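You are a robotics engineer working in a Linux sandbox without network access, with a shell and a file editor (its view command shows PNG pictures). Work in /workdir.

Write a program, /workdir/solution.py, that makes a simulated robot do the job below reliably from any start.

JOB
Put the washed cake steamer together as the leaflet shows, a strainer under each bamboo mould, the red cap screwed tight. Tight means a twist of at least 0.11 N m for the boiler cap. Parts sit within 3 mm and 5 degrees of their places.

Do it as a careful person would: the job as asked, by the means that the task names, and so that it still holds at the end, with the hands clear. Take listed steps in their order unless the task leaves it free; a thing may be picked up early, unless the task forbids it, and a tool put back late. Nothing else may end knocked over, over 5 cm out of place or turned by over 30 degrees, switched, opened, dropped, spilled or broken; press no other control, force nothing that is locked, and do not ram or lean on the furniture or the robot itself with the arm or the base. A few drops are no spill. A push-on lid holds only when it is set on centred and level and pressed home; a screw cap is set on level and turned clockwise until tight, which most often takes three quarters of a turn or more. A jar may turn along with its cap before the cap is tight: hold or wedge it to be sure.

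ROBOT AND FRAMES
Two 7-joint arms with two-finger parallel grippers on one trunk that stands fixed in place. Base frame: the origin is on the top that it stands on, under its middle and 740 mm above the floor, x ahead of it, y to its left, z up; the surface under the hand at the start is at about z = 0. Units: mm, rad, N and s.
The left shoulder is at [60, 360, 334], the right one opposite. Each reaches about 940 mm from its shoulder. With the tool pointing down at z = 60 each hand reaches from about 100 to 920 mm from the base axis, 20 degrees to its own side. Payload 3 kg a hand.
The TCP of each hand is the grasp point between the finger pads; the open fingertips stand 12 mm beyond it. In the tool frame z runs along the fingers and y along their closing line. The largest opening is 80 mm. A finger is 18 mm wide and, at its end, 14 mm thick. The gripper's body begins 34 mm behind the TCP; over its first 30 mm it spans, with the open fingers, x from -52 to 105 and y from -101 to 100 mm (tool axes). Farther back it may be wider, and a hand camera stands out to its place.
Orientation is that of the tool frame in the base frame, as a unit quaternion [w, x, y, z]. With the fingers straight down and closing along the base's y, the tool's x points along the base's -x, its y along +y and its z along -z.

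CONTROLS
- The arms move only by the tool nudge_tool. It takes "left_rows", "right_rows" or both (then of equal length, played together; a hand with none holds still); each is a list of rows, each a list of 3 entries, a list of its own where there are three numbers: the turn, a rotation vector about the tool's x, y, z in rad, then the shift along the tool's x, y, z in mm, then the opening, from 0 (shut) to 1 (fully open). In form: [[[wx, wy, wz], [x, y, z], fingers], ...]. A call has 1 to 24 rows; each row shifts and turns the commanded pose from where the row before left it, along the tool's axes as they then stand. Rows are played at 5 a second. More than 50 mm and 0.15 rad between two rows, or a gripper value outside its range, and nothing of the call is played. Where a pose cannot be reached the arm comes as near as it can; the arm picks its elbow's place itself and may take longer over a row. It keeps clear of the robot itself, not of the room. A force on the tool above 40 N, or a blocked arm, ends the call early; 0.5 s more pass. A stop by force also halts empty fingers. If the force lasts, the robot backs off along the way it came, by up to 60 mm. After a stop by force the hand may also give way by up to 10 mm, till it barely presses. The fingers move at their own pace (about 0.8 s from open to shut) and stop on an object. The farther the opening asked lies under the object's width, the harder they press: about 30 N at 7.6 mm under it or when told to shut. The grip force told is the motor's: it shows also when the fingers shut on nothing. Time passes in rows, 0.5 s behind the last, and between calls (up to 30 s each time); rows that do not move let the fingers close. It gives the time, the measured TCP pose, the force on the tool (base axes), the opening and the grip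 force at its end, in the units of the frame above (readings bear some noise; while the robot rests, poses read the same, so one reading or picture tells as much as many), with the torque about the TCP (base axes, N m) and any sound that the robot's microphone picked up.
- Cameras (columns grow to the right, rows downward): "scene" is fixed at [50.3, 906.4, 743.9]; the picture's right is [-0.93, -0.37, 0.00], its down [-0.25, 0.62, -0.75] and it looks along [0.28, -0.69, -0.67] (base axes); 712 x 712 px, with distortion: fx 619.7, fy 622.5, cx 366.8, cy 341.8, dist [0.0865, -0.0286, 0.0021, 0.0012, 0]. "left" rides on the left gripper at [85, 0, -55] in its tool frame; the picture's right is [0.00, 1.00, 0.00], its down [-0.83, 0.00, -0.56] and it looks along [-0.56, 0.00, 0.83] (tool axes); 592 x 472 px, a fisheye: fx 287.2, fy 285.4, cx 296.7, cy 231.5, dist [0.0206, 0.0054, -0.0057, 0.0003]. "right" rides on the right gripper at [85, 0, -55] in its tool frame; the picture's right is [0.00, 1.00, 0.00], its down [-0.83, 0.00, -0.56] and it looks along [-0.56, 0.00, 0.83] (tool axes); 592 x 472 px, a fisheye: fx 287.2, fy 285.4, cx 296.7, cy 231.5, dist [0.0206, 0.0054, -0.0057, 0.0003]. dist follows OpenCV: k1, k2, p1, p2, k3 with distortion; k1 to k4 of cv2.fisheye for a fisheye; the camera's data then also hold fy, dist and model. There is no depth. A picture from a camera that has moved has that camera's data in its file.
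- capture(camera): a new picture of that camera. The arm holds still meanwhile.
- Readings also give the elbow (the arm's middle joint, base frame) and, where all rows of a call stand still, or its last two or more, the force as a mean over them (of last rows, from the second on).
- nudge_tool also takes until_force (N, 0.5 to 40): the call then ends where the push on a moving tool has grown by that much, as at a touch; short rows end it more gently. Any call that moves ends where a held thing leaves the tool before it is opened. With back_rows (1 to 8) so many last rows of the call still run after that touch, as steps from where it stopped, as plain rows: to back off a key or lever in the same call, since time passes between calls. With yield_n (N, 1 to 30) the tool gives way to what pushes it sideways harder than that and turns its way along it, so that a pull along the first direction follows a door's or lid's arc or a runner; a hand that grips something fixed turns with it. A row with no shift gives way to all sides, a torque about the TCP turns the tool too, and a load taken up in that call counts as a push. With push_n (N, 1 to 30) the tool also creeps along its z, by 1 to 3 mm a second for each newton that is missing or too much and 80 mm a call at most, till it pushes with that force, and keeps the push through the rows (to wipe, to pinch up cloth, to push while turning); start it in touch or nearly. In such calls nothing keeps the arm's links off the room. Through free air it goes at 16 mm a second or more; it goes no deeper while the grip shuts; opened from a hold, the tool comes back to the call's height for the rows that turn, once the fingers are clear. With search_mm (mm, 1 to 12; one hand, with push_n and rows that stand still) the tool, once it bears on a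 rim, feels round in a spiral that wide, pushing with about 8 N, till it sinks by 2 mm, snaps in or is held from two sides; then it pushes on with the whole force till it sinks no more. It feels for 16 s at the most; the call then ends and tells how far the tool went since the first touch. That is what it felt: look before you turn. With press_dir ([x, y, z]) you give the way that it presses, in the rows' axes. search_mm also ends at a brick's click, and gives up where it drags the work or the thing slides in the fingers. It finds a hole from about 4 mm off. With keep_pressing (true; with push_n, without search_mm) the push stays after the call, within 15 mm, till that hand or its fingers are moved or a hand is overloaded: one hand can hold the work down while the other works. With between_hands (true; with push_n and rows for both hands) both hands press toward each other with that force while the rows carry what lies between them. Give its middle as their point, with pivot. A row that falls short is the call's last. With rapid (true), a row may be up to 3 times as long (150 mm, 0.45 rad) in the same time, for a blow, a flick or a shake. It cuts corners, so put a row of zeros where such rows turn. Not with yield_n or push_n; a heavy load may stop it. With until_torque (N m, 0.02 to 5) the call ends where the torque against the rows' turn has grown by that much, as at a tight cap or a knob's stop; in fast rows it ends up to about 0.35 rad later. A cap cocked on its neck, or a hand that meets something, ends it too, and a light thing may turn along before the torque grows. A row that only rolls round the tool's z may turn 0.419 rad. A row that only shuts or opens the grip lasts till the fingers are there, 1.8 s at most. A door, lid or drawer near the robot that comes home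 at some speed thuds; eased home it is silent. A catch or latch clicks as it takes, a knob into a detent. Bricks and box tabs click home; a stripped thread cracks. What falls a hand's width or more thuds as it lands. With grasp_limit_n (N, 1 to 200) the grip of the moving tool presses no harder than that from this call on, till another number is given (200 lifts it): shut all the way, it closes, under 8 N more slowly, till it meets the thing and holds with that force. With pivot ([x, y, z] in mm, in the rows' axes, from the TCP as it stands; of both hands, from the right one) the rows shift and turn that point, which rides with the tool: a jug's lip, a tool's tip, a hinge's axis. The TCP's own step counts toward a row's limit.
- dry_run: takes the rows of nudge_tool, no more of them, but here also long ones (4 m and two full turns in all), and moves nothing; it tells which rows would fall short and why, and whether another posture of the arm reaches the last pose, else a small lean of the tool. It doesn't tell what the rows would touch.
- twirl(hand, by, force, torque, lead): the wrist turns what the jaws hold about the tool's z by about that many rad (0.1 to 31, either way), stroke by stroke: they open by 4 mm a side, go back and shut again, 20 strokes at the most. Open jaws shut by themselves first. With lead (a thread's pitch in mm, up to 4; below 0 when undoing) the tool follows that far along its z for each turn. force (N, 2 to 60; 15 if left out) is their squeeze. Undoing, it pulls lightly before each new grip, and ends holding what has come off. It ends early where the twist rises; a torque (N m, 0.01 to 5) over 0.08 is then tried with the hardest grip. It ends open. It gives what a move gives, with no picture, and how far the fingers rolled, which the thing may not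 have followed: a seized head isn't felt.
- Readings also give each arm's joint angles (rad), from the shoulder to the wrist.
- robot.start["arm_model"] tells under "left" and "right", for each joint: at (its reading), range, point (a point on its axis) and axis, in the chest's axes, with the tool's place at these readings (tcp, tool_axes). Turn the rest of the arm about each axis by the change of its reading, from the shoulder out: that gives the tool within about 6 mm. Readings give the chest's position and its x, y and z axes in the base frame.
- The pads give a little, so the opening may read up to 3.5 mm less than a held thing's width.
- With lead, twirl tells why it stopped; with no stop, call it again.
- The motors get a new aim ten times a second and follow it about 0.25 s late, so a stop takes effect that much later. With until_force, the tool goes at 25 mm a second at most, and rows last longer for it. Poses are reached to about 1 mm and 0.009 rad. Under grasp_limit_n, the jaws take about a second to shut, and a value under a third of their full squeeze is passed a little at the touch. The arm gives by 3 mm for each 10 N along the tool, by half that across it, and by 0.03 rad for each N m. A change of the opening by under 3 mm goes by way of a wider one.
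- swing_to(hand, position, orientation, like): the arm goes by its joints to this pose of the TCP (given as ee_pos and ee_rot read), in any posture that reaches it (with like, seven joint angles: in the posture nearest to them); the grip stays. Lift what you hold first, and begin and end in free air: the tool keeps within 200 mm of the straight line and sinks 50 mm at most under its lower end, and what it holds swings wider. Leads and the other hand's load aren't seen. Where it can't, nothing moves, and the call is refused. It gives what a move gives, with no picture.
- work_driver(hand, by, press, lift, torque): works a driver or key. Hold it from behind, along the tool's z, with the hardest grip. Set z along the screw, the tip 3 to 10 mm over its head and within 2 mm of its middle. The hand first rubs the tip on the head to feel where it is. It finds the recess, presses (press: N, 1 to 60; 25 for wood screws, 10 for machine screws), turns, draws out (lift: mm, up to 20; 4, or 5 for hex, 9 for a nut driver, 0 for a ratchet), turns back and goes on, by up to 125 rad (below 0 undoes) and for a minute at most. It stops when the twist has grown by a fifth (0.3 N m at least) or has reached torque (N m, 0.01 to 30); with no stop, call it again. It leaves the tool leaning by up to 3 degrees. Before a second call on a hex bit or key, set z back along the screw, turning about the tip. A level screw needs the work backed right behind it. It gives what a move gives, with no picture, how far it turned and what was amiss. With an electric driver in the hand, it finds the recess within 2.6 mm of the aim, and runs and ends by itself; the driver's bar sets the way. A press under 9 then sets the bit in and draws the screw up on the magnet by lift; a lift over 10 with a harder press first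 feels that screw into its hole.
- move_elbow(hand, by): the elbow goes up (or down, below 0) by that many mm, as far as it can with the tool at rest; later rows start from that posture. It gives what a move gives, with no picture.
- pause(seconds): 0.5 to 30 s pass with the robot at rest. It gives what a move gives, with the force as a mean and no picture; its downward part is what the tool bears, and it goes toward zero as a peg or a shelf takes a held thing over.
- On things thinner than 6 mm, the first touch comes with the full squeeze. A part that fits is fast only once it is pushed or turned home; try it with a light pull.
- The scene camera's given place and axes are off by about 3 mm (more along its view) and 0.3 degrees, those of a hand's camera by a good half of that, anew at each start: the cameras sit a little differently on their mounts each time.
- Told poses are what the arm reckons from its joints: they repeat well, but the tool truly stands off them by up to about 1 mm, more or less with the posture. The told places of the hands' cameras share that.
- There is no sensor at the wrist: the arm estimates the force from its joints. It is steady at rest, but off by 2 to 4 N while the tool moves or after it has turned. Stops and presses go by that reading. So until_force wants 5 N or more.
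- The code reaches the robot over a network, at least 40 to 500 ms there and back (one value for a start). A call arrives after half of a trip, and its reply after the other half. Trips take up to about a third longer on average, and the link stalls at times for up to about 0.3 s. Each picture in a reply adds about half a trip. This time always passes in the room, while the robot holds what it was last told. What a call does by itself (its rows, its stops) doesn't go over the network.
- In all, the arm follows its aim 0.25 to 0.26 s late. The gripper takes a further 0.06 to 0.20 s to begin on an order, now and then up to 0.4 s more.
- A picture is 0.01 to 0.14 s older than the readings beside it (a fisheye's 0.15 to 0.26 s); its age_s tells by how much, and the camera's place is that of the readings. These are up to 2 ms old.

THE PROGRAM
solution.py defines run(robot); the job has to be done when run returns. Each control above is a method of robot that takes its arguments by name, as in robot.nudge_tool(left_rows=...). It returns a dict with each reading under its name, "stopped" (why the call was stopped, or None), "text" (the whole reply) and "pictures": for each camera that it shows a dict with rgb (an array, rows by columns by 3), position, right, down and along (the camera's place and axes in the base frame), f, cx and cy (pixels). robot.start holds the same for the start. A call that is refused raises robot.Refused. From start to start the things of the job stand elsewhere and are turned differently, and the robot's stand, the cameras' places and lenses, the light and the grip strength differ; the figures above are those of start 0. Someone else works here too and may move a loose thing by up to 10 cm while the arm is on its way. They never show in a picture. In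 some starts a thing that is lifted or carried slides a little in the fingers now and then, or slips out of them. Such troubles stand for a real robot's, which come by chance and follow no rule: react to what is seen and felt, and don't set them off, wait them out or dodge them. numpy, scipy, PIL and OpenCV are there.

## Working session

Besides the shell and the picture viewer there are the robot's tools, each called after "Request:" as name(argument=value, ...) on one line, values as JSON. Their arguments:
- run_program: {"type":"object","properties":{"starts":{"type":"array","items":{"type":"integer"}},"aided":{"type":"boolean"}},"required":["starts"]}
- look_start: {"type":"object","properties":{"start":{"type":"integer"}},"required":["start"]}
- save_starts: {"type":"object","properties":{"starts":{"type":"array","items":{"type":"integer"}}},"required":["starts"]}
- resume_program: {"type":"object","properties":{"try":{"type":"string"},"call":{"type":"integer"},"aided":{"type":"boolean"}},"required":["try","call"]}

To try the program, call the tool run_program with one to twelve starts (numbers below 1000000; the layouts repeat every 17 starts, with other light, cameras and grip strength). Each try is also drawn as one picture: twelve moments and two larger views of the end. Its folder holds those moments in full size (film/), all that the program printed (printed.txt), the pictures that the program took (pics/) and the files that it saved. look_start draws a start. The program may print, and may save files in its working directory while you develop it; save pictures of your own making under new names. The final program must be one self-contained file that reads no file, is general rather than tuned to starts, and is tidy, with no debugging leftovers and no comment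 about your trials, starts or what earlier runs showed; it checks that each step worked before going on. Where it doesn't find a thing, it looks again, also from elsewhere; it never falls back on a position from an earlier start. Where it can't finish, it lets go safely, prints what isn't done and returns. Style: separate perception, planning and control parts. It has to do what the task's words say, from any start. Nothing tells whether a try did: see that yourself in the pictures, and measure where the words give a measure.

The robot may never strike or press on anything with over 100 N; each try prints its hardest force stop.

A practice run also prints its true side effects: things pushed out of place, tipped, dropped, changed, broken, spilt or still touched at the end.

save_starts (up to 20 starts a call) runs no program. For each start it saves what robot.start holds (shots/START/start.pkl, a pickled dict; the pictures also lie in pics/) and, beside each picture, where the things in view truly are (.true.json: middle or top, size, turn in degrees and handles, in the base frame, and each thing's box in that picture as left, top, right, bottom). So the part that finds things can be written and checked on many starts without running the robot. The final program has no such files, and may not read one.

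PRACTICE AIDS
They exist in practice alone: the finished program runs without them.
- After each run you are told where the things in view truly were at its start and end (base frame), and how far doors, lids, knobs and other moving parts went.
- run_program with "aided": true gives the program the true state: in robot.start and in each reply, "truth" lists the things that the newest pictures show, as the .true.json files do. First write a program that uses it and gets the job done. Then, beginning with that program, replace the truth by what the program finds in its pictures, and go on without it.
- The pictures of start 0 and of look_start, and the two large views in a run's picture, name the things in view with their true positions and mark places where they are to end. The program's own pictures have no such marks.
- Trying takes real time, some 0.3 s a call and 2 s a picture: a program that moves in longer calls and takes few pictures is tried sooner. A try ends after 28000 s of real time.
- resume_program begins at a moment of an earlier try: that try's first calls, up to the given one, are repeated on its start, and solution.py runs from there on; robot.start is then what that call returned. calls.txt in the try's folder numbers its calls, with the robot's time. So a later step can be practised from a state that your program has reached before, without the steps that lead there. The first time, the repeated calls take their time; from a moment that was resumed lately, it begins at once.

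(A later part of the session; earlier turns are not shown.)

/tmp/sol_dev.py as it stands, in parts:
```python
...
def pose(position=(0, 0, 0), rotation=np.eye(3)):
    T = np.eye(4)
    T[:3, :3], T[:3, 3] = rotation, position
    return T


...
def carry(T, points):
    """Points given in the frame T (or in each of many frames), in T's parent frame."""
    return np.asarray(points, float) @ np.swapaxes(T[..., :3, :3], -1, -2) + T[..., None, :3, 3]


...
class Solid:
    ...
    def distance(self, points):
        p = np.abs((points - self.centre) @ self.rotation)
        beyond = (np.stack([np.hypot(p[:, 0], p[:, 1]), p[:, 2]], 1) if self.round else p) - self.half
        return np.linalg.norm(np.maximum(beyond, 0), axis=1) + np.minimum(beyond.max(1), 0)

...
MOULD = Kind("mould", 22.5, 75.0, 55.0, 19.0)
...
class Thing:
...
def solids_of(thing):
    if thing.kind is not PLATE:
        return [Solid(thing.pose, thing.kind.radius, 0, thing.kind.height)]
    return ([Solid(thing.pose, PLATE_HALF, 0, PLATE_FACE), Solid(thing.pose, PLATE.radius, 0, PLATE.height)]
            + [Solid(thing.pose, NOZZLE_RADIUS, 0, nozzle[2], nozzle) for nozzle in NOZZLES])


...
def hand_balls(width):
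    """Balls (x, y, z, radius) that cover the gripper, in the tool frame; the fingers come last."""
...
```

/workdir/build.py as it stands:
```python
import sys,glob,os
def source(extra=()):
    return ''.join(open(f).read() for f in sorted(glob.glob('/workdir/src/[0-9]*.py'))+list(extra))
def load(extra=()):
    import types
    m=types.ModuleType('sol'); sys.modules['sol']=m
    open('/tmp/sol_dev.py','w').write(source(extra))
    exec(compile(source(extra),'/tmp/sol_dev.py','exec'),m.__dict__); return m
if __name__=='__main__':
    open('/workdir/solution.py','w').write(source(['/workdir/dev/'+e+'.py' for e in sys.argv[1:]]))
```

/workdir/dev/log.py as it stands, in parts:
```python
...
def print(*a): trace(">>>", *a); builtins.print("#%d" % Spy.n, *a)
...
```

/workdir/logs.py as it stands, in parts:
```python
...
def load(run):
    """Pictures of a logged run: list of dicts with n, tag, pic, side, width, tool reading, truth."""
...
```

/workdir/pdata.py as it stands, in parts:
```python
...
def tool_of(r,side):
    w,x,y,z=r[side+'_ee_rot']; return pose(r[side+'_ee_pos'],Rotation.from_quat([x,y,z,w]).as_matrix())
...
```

```bash
cd /workdir && cut -c1-330 runs/017_start82/trace.txt | head -120
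```

```text
  #1 t2 work/survey/move nudge l 5 rows  [514.5, -4.5, 437.8] w80.0 F[0.6, -1.4, 0.5] 
  #2 t3 work/survey/move nudge r 5 rows  [394.3, -372.6, 360.9] w80.0 F[0.2, 1.2, 0.7] 
  #3 t6 go/rest/travel swing r dq0.038 [379.9, -359.5, 599.8] w80.0 F[-1.4, 1.0, 1.8] 
  #4 t7 shots_over/go/travel swing l dq0.052 [340.2, 48.9, 443.6] w80.0 F[0.1, -1.9, 1.5] 
  #5 t9 shots_over/go/travel swing l dq0.028 [327.2, 238.5, 275.8] w80.0 F[0.0, -0.8, -0.3] 
  #6 t11 shots_over/go/travel swing l dq0.026 [309.4, 599.1, 266.5] w80.0 F[0.0, -1.2, -2.0] 
  #7 t0 work/survey/shots_over captu l  
  #8 t13 shots_over/go/travel swing l dq0.010 [336.7, 416.6, 258.6] w80.0 F[1.6, 0.4, -0.8] 
  #9 t15 shots_over/go/travel swing l dq0.023 [310.1, 300.7, 266.8] w80.0 F[1.1, 0.0, 1.5] 
  #10 t0 work/survey/shots_over captu l  
  #11 t17 shots_over/go/travel swing l dq0.007 [309.5, 80.5, 266.1] w80.0 F[2.1, -0.8, 1.7] 
  #12 t0 work/survey/shots_over captu l  
  #13 t19 go/rest/travel swing l dq0.017 [379.8, 360.2, 600.3] w80.0 F[0.3, -2.6, -0.8] 
  #14 t21 shots_over/go/travel swing r dq0.018 [310.0, -60.6, 266.7] w80.0 F[-3.7, 7.0, 5.4] 
  #15 t0 work/survey/shots_over captu r  
  #16 t23 shots_over/go/travel swing r dq0.011 [310.1, -260.7, 266.8] w80.0 F[-3.8, 5.7, 3.6] 
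  #17 t0 work/survey/shots_over captu r  
      calibrate pads_shape [ 3.7 -1.9 -2.6] yaw -0.0 moved [ 3.7 -1.9 -2.6] e0.78 c0.78 v1.00 s0.78
      calibrate pads_shape [-3.4 -0.   1.5] yaw 0.0 moved [-3.4 -0.   1.5] e0.81 c0.81 v1.00 s0.81
      survey open_boiler_shape [335.1  25.3  -0.3] yaw -90.0 moved [ 1.1 -0.7 -0.3] e0.80 c0.79 v0.98 s0.80
      survey leaflet_shape [563.7  34.1   0.6] yaw 4.2 moved [  0.6 -19.9   0.6] e0.86 c0.86 v0.89 s0.86
      survey tray_shape [354.9 344.8   0. ] yaw -0.2 moved [ 0.9 -1.2  0. ] e0.87 c0.87 v0.93 s0.87
      survey tray_shape [ 348.  -291.7   -1.5] yaw -1.5 moved [ 0.   0.3 -1.5] e0.79 c0.79 v1.00 s0.79
      survey tray_shape [400.4   3.9   0.3] yaw -90.0 moved [ 0.4 -0.1  0.3] e0.46 c0.46 v0.85 s0.46
      survey tray_shape [ 624.5 -351.    -0.5] yaw -90.4 moved [-1.5 -1.  -0.5] e0.50 c0.50 v0.93 s0.50
      strangers nozzle plate [412.4 369.    3. ] lean 0.5 moved [-1.6 -1.  -1. ] e0.77 c0.99 v1.00 s0.86 
      strangers mould [ 235.6 -370.9    1.6] lean 0.2 moved [-0.4 -0.9 -2.4] e0.85 c0.88 v1.00 s0.86 
      strangers mould [ 407.4 -276.5    3.6] lean 0.2 moved [ 1.4 -0.5 -0.4] e0.82 c0.67 v1.00 s0.76 
      strangers mould [ 498.4 -409.7    3.3] lean 0.3 moved [ 0.4  0.3 -0.7] e0.82 c0.94 v1.00 s0.87 
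      strangers mould [ 497.9 -193.3    3.2] lean 0.4 moved [-0.1  0.7 -0.8] e0.78 c0.78 v1.00 s0.78 
      strangers cap [ 422.8 -408.7    3.7] lean 0.1 moved [ 0.8 -0.7 -0.3] e0.90 c0.96 v1.00 s0.92 
      strangers strainer [224.2 442.3   2.5] lean 0.2 moved [ 0.2  0.3 -1.5] e0.88 c0.88 v1.00 s0.88 
      strangers strainer [212.2 384.6   3. ] lean 0.1 moved [ 0.2 -1.4 -1. ] e0.84 c0.84 v1.00 s0.84 
      strangers strainer [194.9 242.2   4.8] lean 0.1 moved [-1.1  0.2  0.8] e0.80 c0.80 v1.00 s0.80 
      strangers strainer [250.2 549.2  -0.9] lean 0.2 moved [ 0.2  1.2 -0.9] e0.75 c0.75 v1.00 s0.75 
  #18 t54 do/take/set_fingers nudge l 1 rows  [380.1, 360.0, 600.1] w49.9 F[0.1, -0.2, 1.1] 
  #19 t56 go/rest/travel swing r dq0.014 [380.1, -360.1, 600.1] w80.0 F[0.0, 2.5, 0.7] 
  #20 t59 take/go/travel swing l dq0.018 [623.3, 2.3, 400.6] w49.9 F[3.0, -1.1, 0.0] 
  #21 t62 take/go/travel swing l dq0.046 [422.3, -408.5, 125.1] w49.9 F[2.5, -0.1, 2.2] 
  #22 t0 do/take/look captu l  
      locate cap [ 420.4 -405.7    3.8] lean 0.1 moved [-2.5  3.   0.1] e0.84 c0.76 v1.00 s0.81 
      strangers mould [ 472.9 -324.3    4.3] lean 0.4 moved [-3.5 -0.7  0.3] e0.74 c0.39 v0.52 s0.60 
      strangers strainer [ 493.5 -269.9    4.5] lean 0.2 moved [1.2 1.7 0.5] e0.44 c0.44 v0.61 s0.44 
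  #23 t0 work/do/take dry_r l  every row is in reach
  #24 t75 take/enter/move nudge l 5 rows  [420.2, -405.5, 64.6] w49.9 F[3.3, -0.2, 1.0] 
  #25 t76 take/enter/move nudge l 2 rows  [421.0, -406.6, 52.4] w49.9 F[1.3, -0.8, 10.7] 
>>> Trouble: the left arm fell short: out of reach
  #26 t77 recover/free_hands/set_fingers nudge l 1 rows  [421.2, -406.4, 52.2] w62.1 F[2.0, 0.3, 2.3] 
  #27 t78 free_hands/back_out/move nudge l 1 rows  [419.4, -404.3, 58.0] w62.1 F[1.5, -0.5, 3.3] 
>>> Trouble: the left arm fell short: out of reach
  #28 t79 recover/free_hands/set_fingers nudge l 1 rows  [420.5, -403.9, 58.4] w73.9 F[2.2, -1.5, 1.7] 
  #29 t80 free_hands/back_out/move nudge l 1 rows  [421.0, -405.5, 65.1] w73.9 F[1.4, -1.0, 0.1] 
  #30 t81 free_hands/back_out/move nudge l 5 rows  [423.2, -409.1, 124.7] w73.9 F[1.2, -0.3, 0.9] 
  #31 t84 do/take/set_fingers nudge l 1 rows  [423.1, -409.2, 124.7] w49.9 F[1.6, -0.6, 0.7] 
  #32 t0 do/take/look captu l  
      locate cap [ 420.5 -405.9    3.8] lean 0.2 moved [ 0.2 -0.2  0. ] e0.83 c0.75 v1.00 s0.80 
      strangers mould [ 472.5 -324.8    4.1] lean 0.2 moved [-2.  -1.   0.1] e0.74 c0.42 v0.52 s0.61 
      strangers strainer [ 492.7 -270.2    4.4] lean 0.0 moved [0.2 1.6 0.4] e0.46 c0.46 v0.57 s0.46 
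  #33 t0 work/do/take dry_r l  every row is in reach
  #34 t96 take/enter/move nudge l 5 rows  [421.0, -406.0, 65.4] w49.9 F[2.2, 0.5, 2.5] 
  #35 t97 take/enter/move nudge l 2 rows  [421.2, -406.7, 52.0] w49.9 F[1.8, -1.6, 9.3] 
>>> Trouble: the left arm fell short: out of reach
  #36 t98 recover/free_hands/set_fingers nudge l 1 rows  [421.1, -406.6, 51.8] w62.1 F[0.8, -1.3, 2.2] 
  #37 t99 free_hands/back_out/move nudge l 1 rows  [420.1, -404.4, 59.7] w62.1 F[2.1, -2.2, 1.6] 
>>> Trouble: the left arm fell short: out of reach
  #38 t100 recover/free_hands/set_fingers nudge l 1 rows  [420.2, -404.4, 59.5] w73.9 F[2.7, -1.2, 1.9] 
  #39 t101 free_hands/back_out/move nudge l 1 rows  [420.4, -406.1, 64.8] w73.9 F[2.7, 0.3, 0.8] 
  #40 t102 free_hands/back_out/move nudge l 5 rows  [423.1, -408.8, 123.4] w73.9 F[1.8, -1.1, 0.5] 
  #41 t104 do/take/set_fingers nudge l 1 rows  [423.1, -409.0, 123.5] w49.9 F[2.1, -1.6, 0.5] 
  #42 t0 do/take/look captu l  
      locate cap [ 420.1 -406.4    3.9] lean 0.2 moved [-0.4 -0.5  0. ] e0.83 c0.75 v1.00 s0.80 
      strangers mould [ 472.3 -324.5    4.2] lean 0.2 moved [-1.8 -0.1  0.2] e0.75 c0.40 v0.52 s0.61 
      strangers strainer [ 492.9 -270.3    4.6] lean 0.1 moved [0.8 2.  0.6] e0.46 c0.46 v0.54 s0.46 
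  #43 t0 work/do/take dry_r l  every row is in reach
  #44 t115 take/enter/move nudge l 4 rows  [420.8, -406.5, 64.2] w49.9 F[2.9, -2.2, 1.3] 
  #45 t116 take/enter/move nudge l 2 rows  [421.4, -407.7, 51.6] w49.9 F[0.6, -1.3, 10.5] 
>>> Trouble: the left arm fell short: out of reach
  #46 t118 recover/free_hands/set_fingers nudge l 1 rows  [421.5, -407.7, 51.4] w62.1 F[2.7, 0.5, 2.2] 
  #47 t118 free_hands/back_out/move nudge l 1 rows  [419.0, -404.6, 58.3] w62.1 F[4.2, -1.1, 2.7] 
>>> Trouble: the left arm fell short: out of reach
  #48 t120 recover/free_hands/set_fingers nudge l 1 rows  [419.3, -404.8, 59.0] w73.9 F[3.0, -0.5, 2.2] 
  #49 t120 free_hands/back_out/move nudge l 1 rows  [420.2, -407.4, 65.4] w73.9 F[0.2, -0.1, -1.0] 
  #50 t122 free_hands/back_out/move nudge l 4 rows  [423.9, -409.1, 124.9] w73.9 F[2.0, -2.5, -0.5] 
  #51 t124 do/take/set_fingers nudge l 1 rows  [423.7, -409.3, 125.0] w49.9 F[2.1, -2.2, 0.0] 
  #52 t0 do/take/look captu l  
      locate cap [ 420.9 -405.8    4. ] lean 0.2 moved [0.7 0.6 0.1] e0.84 c0.71 v1.00 s0.79 
      strangers mould [ 472.4 -324.3    4.1] lean 0.2 moved [-2.5 -0.5  0.1] e0.70 c0.41 v0.52 s0.58 
      strangers strainer [ 492.3 -270.     4.4] lean 0.0 moved [-0.6  1.7  0.4] e0.50 c0.50 v0.57 s0.50 
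  #53 t0 work/do/take dry_r l  every row is in reach
  #54 t134 take/enter/move nudge l 4 rows  [421.4, -407.0, 66.2] w49.9 F[2.3, 0.3, 2.1] 
  #55 t134 take/enter/move nudge l 2 rows  [421.7, -407.3, 52.2] w49.9 F[2.5, -1.0, 9.6] 
>>> Trouble: the left arm fell short: out of reach
  #56 t136 attempt/free_hands/set_fingers nudge l 1 rows  [421.6, -407.3, 52.0] w62.1 F[2.5, -0.8, 2.9] 
  #57 t137 free_hands/back_out/move nudge l 1 rows  [420.6, -404.7, 59.3] w62.1 F[2.8, -1.0, 1.4] 
>>> Trouble: the left arm fell short: out of reach
  #58 t138 travel/back_out/move nudge l 1 rows  [420.6, -405.5, 64.5] w62.1 F[0.7, -1.3, 1.6] 
  #59 t139 travel/back_out/move nudge l 4 rows  [422.9, -408.0, 124.6] w62.1 F[2.1, -1.1, 1.1] 
  #60 t142 attempt/rest/travel swing l dq0.018 [625.9, 7.9, 400.4] w62.1 F[2.3, -2.0, 0.1] 
  #61 t144 attempt/rest/travel swing l dq0.017 [379.4, 360.3, 600.2] w62.1 F[1.8, -1.0, 0.5] 
>>> Not done: cap not fitted, nozzle plate not fitted, strainer not fitted, strainer not fitted, strainer not fitted, strainer not fitted, mould not fitted, mould not fitted, mould not fitted, mould not fitted, cap not tight
```

View /workdir/runs/017_start82/film.png

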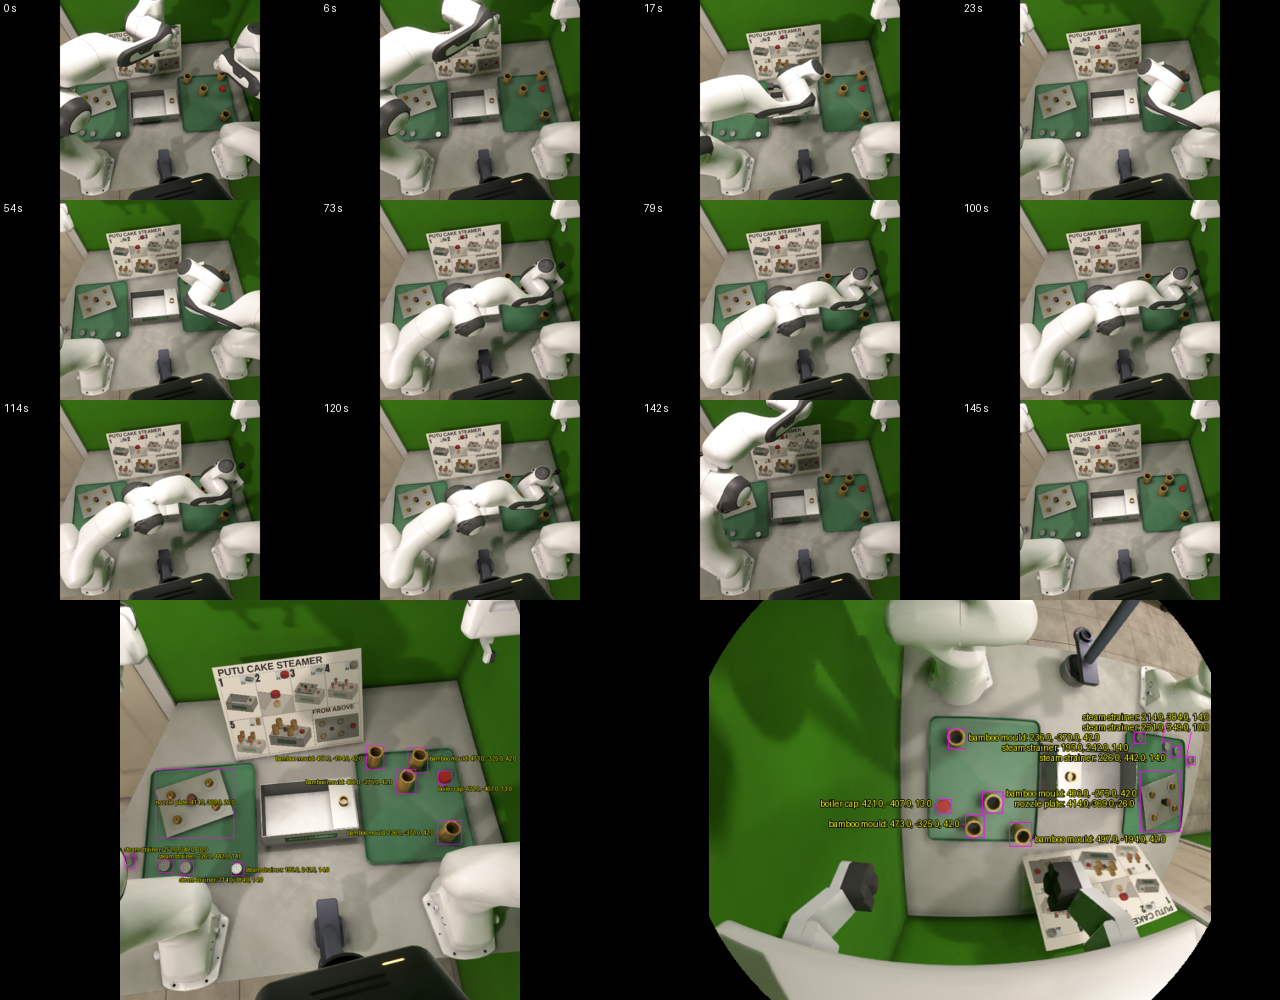

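```bash
cd /workdir && cat > q1.py <<'E'
from pdata import *
import pickle
L=pickle.load(open('runs/017_start82/log.pkl','rb'))
for n,name,kw,r,tag in L:
    if n in (24,25,26,27):
        print(n,name,{k:(np.round(np.array([x[1] for x in v]).sum(0),1)) for k,v in kw.items()})
        print(r['text'][:700])
r=L[25][3]
T=tool_of(r,'left'); print(T)
b=hand_balls(50); P=carry(T,b[:,:3])
m=Thing(MOULD,pose([473,-325,4]))
d=solids_of(m)[0].distance(P)-b[:,3]; print(d.min(),b[d.argmin()])
E
python3 q1.py; cat pdata.py; cat src/25_plan.py | head -330
```

```text
24 nudge_tool {'left_rows': array([-28. ,   0.7,  53.1])}
time: 74.7
left_ee_pos: [420.2, -405.5, 64.6]
left_ee_rot: [0.105, 0.847, -0.489, 0.18]
left_wrist_force: [3.3, -0.2, 1.0]
left_ft_torque: [0.18, 0.26, -0.01]
left_width: 49.9
left_gripper_force: 0.1
left_joint angles: [1.18, 1.176, -0.073, 1.03, 0.042, 0.518, -3.053]
left_elbow: [188.9, 63.0, 379.1]
right_ee_pos: [380.1, -359.9, 600.1]
right_ee_rot: [-0.248, 0.001, 0.969, -0.001]
right_wrist_force: [-0.4, 2.4, 1.1]
right_ft_torque: [-0.35, -0.19, 0.06]
right_width: 80.0
right_gripper_force: 0.0
right_joint angles: [0.007, -0.3, -0.005, 1.653, -0.002, 2.29, 0.003]
right_elbow: [44.9, -361.0, 660.0]
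left joints allow a turn about the tool's z of: [0.698, -5.411]
chest position: [0.1, 0.1, 334
25 nudge_tool {'left_rows': array([-7.7,  0. , 17.3])}
time: 75.7
left_ee_pos: [421.0, -406.6, 52.4]
left_ee_rot: [0.098, 0.847, -0.489, 0.184]
left_wrist_force: [1.3, -0.8, 10.7]
left_ft_torque: [0.78, -0.11, 0.27]
left_width: 49.9
left_gripper_force: 0.0
left_joint angles: [1.185, 1.215, -0.084, 0.993, 0.026, 0.518, -3.037]
left_elbow: [189.1, 62.0, 367.0]
right_ee_pos: [380.1, -359.8, 600.1]
right_ee_rot: [-0.248, 0.001, 0.969, -0.001]
right_wrist_force: [0.7, 3.1, 2.0]
right_ft_torque: [-0.36, -0.17, 0.09]
right_width: 80.0
right_gripper_force: 0.1
right_joint angles: [0.007, -0.3, -0.005, 1.653, -0.002, 2.29, 0.003]
right_elbow: [44.9, -361.0, 660.0]
left joints allow a turn about the tool's z of: [0.698, -5.411]
chest position: [0.1, 0.1, 
26 nudge_tool {'left_rows': array([ 0.,  0., -0.])}
time: 77.2
left_ee_pos: [421.2, -406.4, 52.2]
left_ee_rot: [0.097, 0.847, -0.489, 0.185]
left_wrist_force: [2.0, 0.3, 2.3]
left_mean force: [2.14, 0.67, 2.37]
left_ft_torque: [0.07, 0.14, 0.05]
left_width: 62.1
left_gripper_force: 0.1
left_joint angles: [1.187, 1.216, -0.086, 0.991, 0.023, 0.52, -3.033]
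left_elbow: [188.0, 61.0, 366.9]
right_ee_pos: [380.1, -359.9, 600.1]
right_ee_rot: [-0.248, 0.001, 0.969, -0.001]
right_wrist_force: [1.9, 1.7, 2.2]
right_mean force: [2.24, 2.27, 1.86]
right_ft_torque: [-0.22, -0.1, 0.05]
right_width: 80.0
right_gripper_force: 0.1
right_joint angles: [0.007, -0.3, -0.005, 1.653, -0.002, 2.29, 0.003]
right_elbow: [44.9, -361.0, 660.0]
left joints allow a tur
27 nudge_tool {'left_rows': array([  4. ,  -0.1, -11.8])}
time: 78.0
left_ee_pos: [419.4, -404.3, 58.0]
left_ee_rot: [0.112, 0.846, -0.49, 0.178]
left_wrist_force: [1.5, -0.5, 3.3]
left_ft_torque: [0.31, 0.15, 0.01]
left_width: 62.1
left_gripper_force: 0.0
left_joint angles: [1.166, 1.183, -0.052, 1.038, 0.038, 0.497, -3.065]
left_elbow: [192.1, 64.0, 377.0]
right_ee_pos: [380.1, -359.9, 600.0]
right_ee_rot: [-0.248, 0.001, 0.969, -0.001]
right_wrist_force: [0.5, 0.7, 3.1]
right_ft_torque: [-0.11, -0.26, -0.05]
right_width: 80.0
right_gripper_force: 0.1
right_joint angles: [0.007, -0.3, -0.005, 1.653, -0.002, 2.29, 0.003]
right_elbow: [44.9, -361.0, 660.0]
left joints allow a turn about the tool's z of: [0.698, -5.411]
chest position: [0.1, 0.1, 33
[[   0.45   -0.86    0.22  421.  ]
 [  -0.79   -0.5    -0.35 -406.6 ]
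 [   0.41   -0.01   -0.91   52.4 ]
 [   0.      0.      0.      1.  ]]
0.36965969659695475 [-10.5 -77.  -44.   10. ]
"""Logged pictures with truth, for offline perception work."""
import build,logs,glob,pickle,numpy as np,cv2,time,sys
S=build.load(); globals().update({k:v for k,v in S.__dict__.items() if not k.startswith('__')})
np.set_printoptions(precision=2,suppress=True,linewidth=200)
KINDS={"boiler cap":CAP,"nozzle plate":PLATE,"steam strainer":STRAINER,"bamboo mould":MOULD}
RUNS=[r[5:] for r in sorted(glob.glob('runs/01[23]*')) if '47' not in r]
def tool_of(r,side):
    w,x,y,z=r[side+'_ee_rot']; return pose(r[side+'_ee_pos'],Rotation.from_quat([x,y,z,w]).as_matrix())
def view_of(p,err=None):
    if p['cam']=='scene': return View(p['pic'])
    return View(p['pic'],Camera() if err is None else err[p['cam']],tool_of(p['reading'],p['cam']),p['reading'][p['cam']+'_width'])
def true_pose(t,kind): return pose([t['centre'][0],t['centre'][1],(t['centre'][2]-kind.height/2+(t['foot_top_z'][0]+t['foot_top_z'][1]-kind.height)/1)/3 if False else (t['foot_top_z'][0]+t['foot_top_z'][1]-kind.height)/2],turn_z(np.radians(t['yaw'])))
def draw(view,shape,at,hiders=(),scale=3,box=None,im=None,pad=15):
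    o=Outline(view,shape,at,hiders); px=o.pixels(at)
    if box is None:
        c=px.mean(0) if len(px) else view.middle; h=max(np.abs(px-c).max()+pad if len(px) else 200,30); box=(c[0]-h,c[1]-h,2*h)
    s=300/box[2] if scale==3 else scale; n=int(box[2]*s)
    g=np.stack(np.meshgrid(np.arange(n),np.arange(n)),-1)/s+box[:2]
    im=sample((255*(view.rgb/255)**0.7).astype(np.uint8),g,cv2.INTER_CUBIC)
    for q,l in zip(px,o.looks): cv2.circle(im,tuple(np.int32((q-box[:2])*s*8)),8,[(0,255,255),(255,255,0),(0,0,255),(255,0,255)][l],-1,cv2.LINE_AA,3)
    return im
import os
def calib(run,P):
    f=f'/workdir/my/cal_{run}.pkl'
    if os.path.exists(f): return {k:Camera(*v) for k,v in pickle.load(open(f,'rb')).items()}
    err={}
    for side in OTHER:
        vs=[]
        for p in [p for p in P if p['cam']==side and p['reading'][side+'_width']>79][:4]:
            T=tool_of(p['reading'],side); v=View(p['pic']); v.position=carry(invert(T),v.position)[0]; v.axes=v.axes@T[:3,:3]; vs.append(v)
        logs_=np.vstack([v.logs()[::4,::4].reshape(-1,3) for v in vs]); tint=logs_-logs_.mean(1,keepdims=True)
        pale=(np.linalg.norm(tint,axis=1)<0.25)&(logs_.mean(1)>4.6)&(logs_.max(1)<5.5)
        err[side]=(-fit(vs,pads_shape,[pose()],spread(1.6,1.6)).pose[:3,3],np.exp(-np.median(tint[pale],0)))
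    pickle.dump(err,open(f,'wb')); return calib(run,P)
def true_scene(p):
    """things (not held), held thing, boiler, trays, leaflet"""
    sc=Scene(np.array([0,0,1000.]),[np.array([60,360,334.]),np.array([60,-360,334.])]); held=None
    for t in p['truth']:
        c,y=t['centre'],np.radians(t['yaw'])
        if 'steamer boiler' in t['name']: sc.boiler=pose([c[0],c[1],0],turn_z(y))
        elif 'leaflet' in t['name']: sc.leaflet=pose([c[0],c[1],0],turn_z(y+np.pi/2))@pose([-96.5,0,0])
        elif 'tray' in t['name']: sc.trays.append(pose([c[0],c[1],0],turn_z(y+np.pi/2)))
        elif t['name'] in KINDS:
            k=KINDS[t['name']]; th=Thing(k,true_pose(t,k)); th.t=t
            if p['cam']!='scene' and p['reading'][p['cam']+'_gripper_force']>5 and np.linalg.norm(tool_of(p['reading'],p['cam'])[:3,3]-th.pose[:3,3]-k.grip*UP)<33 and p['reading'][p['cam']+'_width']>20: held=th
            else: sc.things.append(th)
    return sc,held
def true_hiders(sc,held,without=None):
    H=[s for t in sc.things+([held] if held else []) if t is not without for s in solids_of(t)]
    if sc.boiler is not None and without!='boiler': H+=[Solid(sc.boiler,BOILER_HALF-1,0,BOILER_RIM-1.5)]
    return H


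# ======================================================================================
# Planning: free space and ways through it
# ======================================================================================

def solids_in(scene, without=None):
    """Everything that the arms must not touch. Till the table has been surveyed, all that could stand on it."""
    solids = scene.fixtures() + [Solid(wall, (500, 2000), -1000, 2000, (500, 0)) for wall in scene.walls]
    if not scene.surveyed:
        return solids + [Solid(pose(), (330, 900), 0, 125, (470, 0)), Solid(pose(), (130, 900), 0, 275, (700, 0))]
    for tray, side in itertools.product(scene.trays, (-1, 1)):
        solids += [Solid(tray, (3, TRAY_HALF[1]), 0, TRAY_RIM, (side * (TRAY_HALF[0] - 3), 0)),
                   Solid(tray, (TRAY_HALF[0], 3), 0, TRAY_RIM, (0, side * (TRAY_HALF[1] - 3)))]
    return solids + scene.boiler_solids() + scene.thing_solids(without)


def load_balls(kind, grasp):
    """Balls that cover a held thing, in the tool frame; grasp is the tool's pose in the thing's frame."""
    if kind is PLATE:
        centres, radius = list(itertools.product(np.linspace(-88, 88, 7), np.linspace(-69, 69, 6), [12])), 19
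    else:
        count = int(np.ceil(kind.height / 25))
        centres, radius = [(0, 0, (k + 0.5) * kind.height / count) for k in range(count)], kind.radius + 2
    return np.column_stack([carry(invert(grasp), centres), np.full(len(centres), radius)])


def bulk(arm, q):
    """Balls that cover a whole arm, in the base frame."""
    frames = arm.frames(q)
    hand = np.array([(0, -62, -62, 56), (0, 62, -62, 56), (0, 0, -62, 58), (85, 0, -68, 35), (0, -35, -5, 35),
                     (0, 35, -5, 35)], float)
    return np.vstack([np.column_stack([arm.ball_centres(frames), arm.radii]),
                      np.column_stack([carry(frames[8], hand[:, :3]), hand[:, 3]])])


@dataclass(frozen=True)
class Margins:
    arm: float       # what the links, the gripper's body and the fingers or the load keep from things
    body: float
    finger: float
    floor: float     # the height that they all keep
    robot: float     # what they keep from the robot beyond what its own control demands


TRAVEL = Margins(18, 20, 18, 85, 11)
HOVER = Margins(16, 14, 12, 0, 0)
WORK = Margins(14, 4.5, 2, -20, 0)
SEATING = Margins(14, 4.5, -15, -20, 0)     # over a seat the fingers are free by design, and close to its face


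class Space:
    """The room that one arm has, with its fingers at some width and perhaps a load, among solids and the other arm.

    A room of zero means that the margins are just kept. The load also stays out of the solids in no_load_in.
    """

    AMPLE = 25.0
    OWN_GAP, OTHER_GAP, FOOT_RADIUS, FOOT_HEIGHT = 21.0, 36.0, 104.0, 165.0    # the control halts an arm at these

    def __init__(self, arm, solids, other, width, margins, load=None, no_load_in=()):
        self.arm, self.solids, self.other, self.margins, self.no_load_in = arm, solids, other, margins, no_load_in
        self.feet = [Solid(pose(arm.shoulder * [1, side, 0]), self.FOOT_RADIUS, 0, self.FOOT_HEIGHT) for side in (1, -1)]
        hand = hand_balls(width)
        self.tool_balls = hand if load is None else np.vstack([hand, load])
        self.body, self.hand, self.load = slice(len(hand) - FINGER_BALLS), slice(len(hand)), slice(len(hand), None)
        self.tool_reach = self.tool_balls[:, 3] + margins.finger
        self.tool_reach[self.body] += margins.body - margins.finger

    def room_among(self, centres, reach, solids):
        """Least free distance between each set of balls and some solids."""
        points, reaches = centres.reshape(-1, 3), np.tile(reach, len(centres))
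        room = np.full(len(points), self.AMPLE)
        watch = reach.max() + self.AMPLE
        low, high = points.min(0) - watch, points.max(0) + watch
        for solid in solids:
            if (solid.centre + solid.extent > low).all() and (solid.centre - solid.extent < high).all():
                near = np.flatnonzero(np.abs(points[:, 2] - solid.centre[2]) < solid.extent[2] + watch)
                near = near[(np.abs(points[near, :2] - solid.centre[:2]) < solid.extent[:2] + watch).all(1)]
                room[near] = np.minimum(room[near], solid.distance(points[near]) - reaches[near])
        return room.reshape(len(centres), -1).min(1)

    def room_from_other_arm(self, centres, radii):
        points, reach = centres.reshape(-1, 3), radii + self.OTHER_GAP + self.margins.robot
        watch = self.other[:, 3:] + reach.max() + self.AMPLE
        near = self.other[((self.other[:, :3] + watch > points.min(0)) & (self.other[:, :3] - watch < points.max(0))).all(1)]
        if not len(near):
            return self.AMPLE
        return ((cdist(points, near[:, :3]) - near[:, 3]).min(1).reshape(len(centres), -1) - reach).min(1)

    def room_of_tool(self, poses):
        centres, radii = carry(poses, self.tool_balls[:, :3]), self.tool_balls[:, 3]
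        room = np.minimum(self.room_among(centres, self.tool_reach, self.solids), self.room_from_other_arm(centres, radii))
        room = np.minimum(room, self.room_among(centres[:, self.hand], radii[self.hand] + self.margins.robot, self.feet))
        room = np.minimum(room, (centres[:, self.body, 2] - self.tool_reach[self.body]).min(1) - TRAY_FLOOR)
        if self.no_load_in:
            room = np.minimum(room, self.room_among(centres[:, self.load], self.tool_reach[self.load], self.no_load_in))
        return np.minimum(room, (centres[..., 2] - radii).min(1) - self.margins.floor)

    def room_of_arm(self, frames):
        """The room of the links, and that between the far end of the arm and its own near end."""
        arm, margins = self.arm, self.margins
        centres = arm.ball_centres(frames)
        moving, radii = centres[:, arm.link > 1], arm.radii[arm.link > 1]
        room = np.minimum(self.room_among(moving, radii + margins.arm, self.solids), self.room_from_other_arm(moving, radii))
        room = np.minimum(room, self.room_among(moving, radii + margins.robot, self.feet))
        room = np.minimum(room, (moving[..., 2] - radii).min(1) - max(margins.floor, TRAY_RIM + margins.arm))
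        tool = self.tool_balls[::2]
        for balls, radii, near_end in ((carry(frames[:, 8], tool[:, :3]), tool[:, 3], (arm.link > 0) & (arm.link <= 4)),
                                       (centres[:, arm.link >= 5], arm.radii[arm.link >= 5], arm.link <= 2)):
            own = centres[:, near_end]
            squares = ((balls ** 2).sum(-1)[:, :, None] + (own ** 2).sum(-1)[:, None]
                       - 2 * balls @ np.swapaxes(own, 1, 2))
            gaps = np.sqrt(np.maximum(squares, 0)) - radii[:, None] - arm.radii[near_end]
            room = np.minimum(room, gaps.min((1, 2)) - self.OWN_GAP - margins.robot)
        return room

    def room(self, q):
        frames = self.arm.frames(q)
        return np.minimum(self.room_of_tool(frames[:, 8]), self.room_of_arm(frames))


JOINT_WEIGHT = np.array([1.0, 1.0, 0.8, 0.8, 0.5, 0.5, 0.25])


def effort(a, b):
    return np.linalg.norm((a - b) * JOINT_WEIGHT, axis=-1)


def joint_line(a, b):
    return a + np.linspace(0, 1, int(effort(a, b) / 0.02) + 3)[:, None] * (b - a)


def swings_along(arm, a, b):
    """Cuts a joint move into pieces in which the tool keeps near the straight line, as swing_to wants it."""
    tools = arm.tool_pose(joint_line(a, b))
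    straight = np.array([tools[0], *between(tools[0], tools[-1], len(tools) - 1)])
    tilts, strays = np.linalg.norm((tools - straight)[:, :3, 2:], axis=1).max(0)
    sinks = straight[:, 2, 3].min() - tools[:, 2, 3].min()
    if strays < 130 and tilts < 0.25 and sinks < 25:
        return [b]
    return swings_along(arm, a, (a + b) / 2) + swings_along(arm, (a + b) / 2, b)


def find_way(space, start, goal, rng, upright=None, most_lean=np.pi):
    """Postures to swing through from start to goal, by a lazily checked road map; None if there is no way.

    upright is the load's axis in the tool frame, which may lean by most_lean at the most.
    """
    arm = space.arm
    end_rooms = np.minimum(space.room(np.array([start, goal])), 0) - 1

    def free(q):
        needed = np.minimum(0, np.minimum(end_rooms[0] + 100 * effort(q, start), end_rooms[1] + 100 * effort(q, goal)))
        level = True if upright is None else arm.tool_pose(q)[:, 2, :3] @ upright > np.cos(most_lean)
        return (space.room(q) >= needed) & level

    def raised(q):
        return arm.track(q, [shifted(arm.tool_pose(q), rise * UP) for rise in (40, 80, 130, 190, 260)])[0]

    def levelled(q):
        if upright is None:
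            return q
        tools = arm.tool_pose(q)
        tools[:, :3, :3] = turn(np.cross(tools[:, :3, :3] @ upright, UP)) @ tools[:, :3, :3]
        return arm.track(q, [tools])[0][:, 0]

    anchors = np.vstack([start, goal, raised(start), raised(goal)])
    for spread in (0.0, 0.2, 0.3, 0.3, 0.45, 0.6, 0.8, 1.2):
        ends = anchors[rng.integers(len(anchors), size=(2, 160))]
        fresh = ends[0] + rng.random((160, 1)) * (ends[1] - ends[0]) + rng.normal(0, spread, (160, 7))
        fresh = np.clip(levelled(np.clip(fresh, arm.low, arm.high)), arm.low + 0.1, arm.high - 0.1)
        nodes = np.vstack([anchors, fresh[free(fresh)][:40 if spread else 0]])
        cost = effort(nodes[:, None], nodes[None]) + 0.3
        cost[2:][arm.slack(nodes[2:]) < 0.03] = np.inf
        known = {}
        for _ in range(200):
            length, before = dijkstra(cost, indices=0, return_predecessors=True)
            if not np.isfinite(length[1]):
                break
            route = [1]
            while route[0] != 0:
                route.insert(0, before[route[0]])
            for i, j in zip(route, route[1:]):
                if (i, j) not in known:
                    line = joint_line(nodes[i], nodes[j])
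                    known[i, j] = free(line[2::6]).all() and free(line).all()
                if not known[i, j]:
                    cost[i, j] = cost[j, i] = np.inf
                    break
            else:
                return [q for i, j in zip(route, route[1:]) for q in swings_along(arm, nodes[i], nodes[j])]
    return None


# ======================================================================================
# Planning: grasps
# ======================================================================================

FINGER_GAP = 6.5
JOINT_SLACK = 0.07
YAWS = np.radians(np.arange(0, 360, 7.5))


def is_endwise(grasp):
    """Whether the fingers shut on a thing's ends."""
    return abs(grasp[2, 1]) > 0.7


def span(kind, grasp):
    return kind.height if is_endwise(grasp) else 2 * kind.radius


def opening_for(kind, grasp=pose()):
    return min(span(kind, grasp) + (4 if kind is PLATE else 2) * FINGER_GAP, FULL_OPENING)


def awkwardness(arm, q):
    """A cost for postures near joint limits, with a low or flung-out elbow or a twisted shoulder."""
    return (0.12 / np.maximum(arm.slack(q), 0.02) + 0.15 * np.abs(q[..., 2]) + 0.1 * np.abs(q[..., 4])
            + 0.6 * np.maximum(np.abs(q[..., 1]) - 0.9, 0) + 0.5 * np.maximum(np.abs(q[..., 0]) - 1.7, 0))


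def tightness(room):
    return 10 / (np.maximum(room, 0) + 2.5)


@dataclass
class Approach:
    """A way to work: swing to the posture at the first pose, go across to the second and straight down to the third."""
    side: str
    posture: np.ndarray
    poses: np.ndarray
    cost: float
    choice: int                     # the number of its target
    grip: "Grip" = None


def first_free(space, poses, directions, distances):
    """Each pose shifted along its direction by the least of the distances that frees the tool; nan if none does."""
    freed = np.full_like(poses, np.nan)
    for distance in distances:
        waiting = np.flatnonzero(np.isnan(freed[:, 0, 0]) & np.isfinite(poses[:, 0, 0]))
        if len(waiting):
            tried = shifted(poses, distance * directions)[waiting]
            free = space.room_of_tool(tried) > 1
            freed[waiting[free]] = tried[free]
    return freed


def away_from_posts(arm, poses):
    """The level shifts that bring tool poses to an easy distance from the stand and the arms' feet."""
    posts, easy = np.array([arm.shoulder, arm.shoulder * [1, -1, 1], np.zeros(3)]), np.array([235.0, 235.0, 170.0])
    outward = (poses[:, None, :3, 3] - posts) * [1, 1, 0]
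    return (unit(outward) * np.maximum(easy - np.linalg.norm(outward, axis=2), 0)[..., None]).sum(1)


def ways_in(hover, travel, targets, aside, seating):
    """The three poses of the approaches to tool poses, and the numbers of the targets that they belong to.

    Beside a post the last leg may slant, in the plane between the fingers. The first pose lies away from the posts,
    and by aside away from the camera's side.
    """
    ahead = unit(np.cross(targets[:, :3, 1], -UP) * [1, 1, 0])
    outward = (away_from_posts(hover.arm, targets) * ahead).sum(1)
    slanting = np.flatnonzero((np.abs(outward) > 35) & (not seating))
    slants = UP + np.sign(outward[slanting, None]) * ahead[slanting]
    for rise in (10, 22, 36) if len(slanting) else ():
        slants[hover.room_of_tool(shifted(targets[slanting], rise * np.nan_to_num(slants))) < -10] = np.nan
    slanting, slants = slanting[np.isfinite(slants[:, 0])], slants[np.isfinite(slants[:, 0])]
    number = np.append(np.arange(len(targets)), slanting)
    above = first_free(hover, targets[number], np.vstack([np.tile(UP, (len(targets), 1)), slants]),
                       (60 if seating else 45) + np.array([0, 20, 45, 70, 100, 140]))
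    first = shifted(above, away_from_posts(hover.arm, above) - aside * ahead[number])
    first = first_free(travel, first, UP, (0, 20, 40, 60, 85, 120))
    found = np.isfinite(first[:, 0, 0])
    return np.stack([first, above, targets[number]], 1)[found], number[found]


def approaches(work, hover, travel, targets, aside=0.0):
    """The best approaches to each of some tool poses."""
    if not len(targets):
        return []
    arm, tool_room = work.arm, work.room_of_tool(targets)
    choice = np.flatnonzero(tool_room > 0)
    corners, number = ways_in(hover, travel, targets[choice], aside, work.margins is SEATING)
    choice = choice[number]
    if not len(choice):
        return []
    number, q = arm.postures(corners[:, 2], 48)
    number, q = number[arm.slack(q) > JOINT_SLACK], q[arm.slack(q) > JOINT_SLACK]
    if not len(q):
        return []
    room = np.minimum(tool_room[choice[number]], work.room_of_arm(arm.frames(q)))
    order = np.argsort(awkwardness(arm, q) + tightness(room))
    order = order[room[order] > 0]
    if not len(order):
        return []
    best = np.concatenate([order[number[order] == index][:16:3] for index in np.unique(number)])
    choice, corners, q, room = choice[number[best]], corners[number[best]], q[best], room[best]
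    steps = [corners[:, k] + share * (corners[:, k - 1] - corners[:, k]) for k in (2, 1) for share in (0.25, 0.5, 0.75, 1)]
    path, short = arm.track(q, steps)
    room = np.minimum(room, work.room(path[:, :4].reshape(-1, 7)).reshape(len(q), -1).min(1))
    path = np.concatenate([q[:, None], path], 1)
    bustle = np.abs(np.diff(path, axis=1)).sum(1).max(1)
    good = np.flatnonzero((room > 0) & (short < 1) & (arm.slack(path).min(1) > JOINT_SLACK) & (bustle < 1.5))
    for space, index in ((travel, 8), (hover, 7), (hover, 6), (hover, 5)):
        good = good[space.room(path[good, index]) > 0] if len(good) else good
    slant = np.linalg.norm(unit(corners[:, 1, :3, 3] - corners[:, 2, :3, 3])[:, :2], axis=1)
    cost = tightness(room) + awkwardness(arm, path).max(1) + bustle + 0.4 * slant
    return [Approach(arm.side, path[k, -1], corners[k], cost[k], choice[k]) for k in good]


@dataclass
class Grip:
    grasp: np.ndarray       # the tool's pose in the frame of the thing that it holds
    tools: np.ndarray       # the tool's poses in that frame from which the fingers may shut on it
    stance: np.ndarray      # the thing's pose over its seat when it is let go
    cost: float


def spun(grasp, angles):
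    """A pose turned about its parent's z by each of the angles."""
    return np.array([pose(rotation=turn_z(angle)) for angle in angles]) @ grasp


def upright_grips(kind):
    """Leaning, off-centre and shallow grips are second best."""
    if kind is PLATE:
        styles = itertools.product((0, 10, -10, 20, 30), [0], [0])
```

```bash
cd /workdir && grep -n "Trouble" runs/017_start{78,80,81}/trace.txt; awk '/#(7[0-9]|8[0-9]|9[0-9]|10[0-9]) /{p=1} /#112 /{p=0} p' runs/017_start80/trace.txt | cut -c1-260 | head -90
```

```text
runs/017_start78/trace.txt:331:>>> Trouble: the strainer sits 3 mm high, 1 mm aside and leans by 1 degrees
runs/017_start80/trace.txt:168:>>> Trouble: the nozzle plate sits 7 mm high, 6 mm aside and leans by 3 degrees
runs/017_start81/trace.txt:83:>>> Trouble: the cap sits 3 mm high, 1 mm aside and leans by 3 degrees
  #70 t277 shots_over/go/travel swing r dq0.016 [331.1, -240.9, 232.3] w49.9 F[-1.6, 0.6, -1.6] 
  #71 t0 measure_boiler/views_over/shots_over captu r  
      locate_boiler boiler_shape [ 335.9 -175.6   -1.8] yaw -90.3 moved [ 4.8 -0.1 -1.8] e0.63 c0.63 v0.85 s0.63
  #72 t279 do/take/set_fingers nudge r 1 rows  [331.1, -240.5, 232.0] w54.0 F[-2.0, 1.0, -1.1] 
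  #73 t282 take/go/travel swing r dq0.020 [410.7, 194.4, 144.4] w54.0 F[-0.5, -2.0, -1.9] 
  #74 t0 do/take/look captu r  
      locate nozzle plate [407.7 193.7   6. ] lean 0.6 moved [-3.6 -0.6  1.4] e0.78 c0.98 v0.99 s0.86 
      strangers nozzle plate [293.1 208.6   4.8] lean 1.3 moved [-0.6 -0.9  0.8] e0.30 c0.65 v0.65 s0.44 
  #75 t0 work/do/take dry_r r  every row is in reach
  #76 t289 take/enter/move nudge r 4 rows  [407.8, 193.6, 85.6] w54.0 F[-0.2, 0.1, -2.2] 
  #77 t290 take/enter/move nudge r 1 rows  [408.1, 193.3, 73.8] w54.0 F[0.2, -0.2, -2.9] 
  #78 t0 do/take/look captu r  
      locate nozzle plate [407.8 193.4   5.5] lean 0.4 moved [ 0.1 -0.3 -0.5] e0.72 c0.88 v0.97 s0.78 
  #79 t292 do/take/move nudge r 9 rows {'until_force': 10} [407.8, 193.6, 40.9] w54.0 F[-0.2, -0.3, 0.4] 
  #80 t294 take/grip/set_fingers nudge r 1 rows  [407.7, 193.5, 40.7] w27.0 F[-1.2, -0.8, 0.2] 
  #81 t295 take/back_out/move nudge r 5 rows  [407.7, 194.0, 85.7] w27.0 F[0.6, -0.5, -3.1] 
  #82 t297 take/back_out/move nudge r 6 rows  [410.7, 194.7, 144.7] w27.0 F[0.1, -0.5, -3.8] 
  #83 t0 fit_on/bring/look captu r  
      in_hand nozzle plate [409.7 195.6 109.9] lean 0.9 moved [-1.1  1.2  0.4] e0.55 c0.73 v0.93 s0.62 
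      in_hand nozzle plate [410.5 195.9 109.4] lean 0.8 moved [-0.2  1.4  1.9] e0.53 c0.73 v0.92 s0.61 
  #84 t300 bring/go/travel swing r dq0.022 [335.4, -141.4, 181.5] w27.0 F[-0.8, 0.8, -0.6] 
  #85 t0 fit_on/over_seat/look captu r  
      in_hand nozzle plate [ 337.3 -140.9  146.6] lean 0.8 moved [ 1.6 -0.1 -0.1] e0.66 c0.77 v0.93 s0.71 
      in_hand nozzle plate [ 337.4 -141.   146.6] lean 0.8 moved [ 1.6 -0.1  1.9] e0.66 c0.77 v0.93 s0.71 
  #86 t302 fit_on/enter/move nudge r 1 rows  [334.0, -141.5, 181.9] w27.0 F[-0.4, -1.0, -0.8] 
  #87 t0 fit_on/over_seat/look captu r  
      in_hand nozzle plate [ 336.2 -140.1  146.6] lean 0.4 moved [ 0.   0.5 -0.4] e0.67 c0.77 v0.92 s0.71 
      in_hand nozzle plate [ 336.3 -140.2  146.5] lean 0.3 moved [0.1 0.4 1.5] e0.67 c0.77 v0.92 s0.71 
  #88 t305 fit_on/enter/move nudge r 10 rows {'until_force': 10} [334.2, -142.3, 141.2] w27.0 F[-0.5, 0.0, -1.2] 
  #89 t0 fit_on/over_seat/look captu r  
      in_hand nozzle plate [ 336.3 -141.2  106.4] lean 0.0 moved [-0.3 -0.4  0.5] e0.68 c0.76 v0.93 s0.71 
      in_hand nozzle plate [ 336.3 -141.2  106.4] lean 0.0 moved [-0.3 -0.4  2.5] e0.68 c0.76 v0.93 s0.71 
  #90 t307 do/fit_on/move nudge r 2 rows {'until_force': 10} [334.0, -142.2, 134.8] w27.0 F[-0.1, -0.2, -1.5] 
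  #91 t309 do/fit_on/move nudge r 8 rows {'until_force': 6} [334.0, -142.2, 130.2] w27.0 F[-0.6, 1.0, 0.7] stopped in row 4 (right hand): the force on the tool changed by as much as was asked; the commanded pose now lies on the row's line, as far along as the 
  #92 t310 do/fit_on/move nudge r 3 rows  [333.5, -142.3, 140.8] w27.0 F[0.3, 1.3, -2.8] 
  #93 t0 fit_on/over_seat/look captu r  
      in_hand nozzle plate [ 336.1 -141.6  105.9] lean 1.1 moved [ 0.5 -0.5 -0.1] e0.69 c0.76 v0.92 s0.72 
      in_hand nozzle plate [ 336.2 -141.7  105.8] lean 1.2 moved [ 0.7 -0.5  1.8] e0.69 c0.77 v0.92 s0.72 
  #94 t312 do/fit_on/move nudge r 2 rows {'until_force': 10} [334.1, -142.1, 135.1] w27.0 F[0.0, -0.3, -3.4] 
  #95 t313 do/fit_on/move nudge r 8 rows {'until_force': 6} [333.8, -142.0, 129.5] w27.0 F[-0.2, 0.6, -1.5] stopped in row 5 (right hand): the force on the tool changed by as much as was asked; the commanded pose now lies on the row's line, as far along as the
  #96 t315 do/fit_on/move nudge r 3 rows  [333.7, -142.0, 141.6] w27.0 F[0.3, -1.3, -2.9] 
  #97 t0 fit_on/over_seat/look captu r  
      in_hand nozzle plate [ 336.3 -141.4  106.7] lean 1.7 moved [ 0.2 -0.7 -0.1] e0.70 c0.72 v0.92 s0.71 
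      in_hand nozzle plate [ 336.5 -141.5  106.5] lean 2.0 moved [ 0.4 -0.8  1.8] e0.70 c0.72 v0.92 s0.71 
  #98 t316 do/fit_on/move nudge r 2 rows {'until_force': 10} [333.8, -142.5, 136.4] w27.0 F[0.3, 0.0, -1.5] 
  #99 t318 do/fit_on/move nudge r 8 rows {'until_force': 6} [333.6, -142.5, 130.1] w27.0 F[0.6, 1.2, -2.2] stopped in row 5 (right hand): the force on the tool changed by as much as was asked; the commanded pose now lies on the row's line, as far along as the 
  #100 t335 do/fit_on/feel_in nudge r 3 rows {'push_n': 10, 'search_mm': 4, 'press_dir': [-0.04731954837245978, -0.010108349432667137, 0.9988286547819768]} [334.7, -146.4, 128.1] w27.2 F[2.1, -1.5, 6.0] the right tool went since the first touch: [0.7, -4.0, -1
  #101 t337 release/let_go/set_fingers nudge r 1 rows  [334.5, -146.5, 128.2] w54.2 F[0.0, 1.7, -0.5] 
  #102 t338 fit_on/release/move nudge r 4 rows  [333.0, -146.7, 177.8] w54.2 F[-1.5, 1.0, -0.2] 
  #103 t0 fit_on/release/look captu r  
  #104 t339 release/back_out/move nudge r 1 rows  [334.7, -141.2, 177.9] w54.2 F[-1.6, 0.6, -0.9] 
  #105 t0 fit_on/release/look captu r  
      locate nozzle plate [ 336.8 -146.6   93.1] lean 2.7 moved [ 0.3 -1.4 -0. ] e0.77 c0.93 v0.98 s0.83 
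      SITS nozzle plate [ 0.7 -6.   6.6] lean 2.7
>>> Trouble: the nozzle plate sits 7 mm high, 6 mm aside and leans by 3 degrees
  #106 t341 put_aside/take/set_fingers nudge l 1 rows  [379.9, 360.5, 600.4] w53.8 F[-0.1, -1.0, 1.0] 
  #107 t344 go/rest/travel swing r dq0.023 [379.9, -359.8, 600.7] w54.2 F[1.6, 2.8, -1.3] 
  #108 t346 take/go/travel swing l dq0.096 [498.2, 100.8, 385.2] w53.8 F[-0.7, 0.8, 0.1] 
  #109 t348 take/go/travel swing l dq0.024 [336.7, -144.7, 173.1] w53.8 F[0.3, -0.7, 0.7] 
  #110 t0 put_aside/take/look captu l  
      locate nozzle plate [ 336.4 -149.4   91. ] lean 2.3 moved [-0.4 -2.8 -2.1] e0.72 c0.91 v0.95 s0.79 
      strangers strainer [234.1 -77.6   0.1] lean 0.0 moved [-0.4 -1.   0.1] e0.63 c0.63 v0.11 s0.45 
  #111 t0 do/put_aside/take dry_r l  every row is in reach
```

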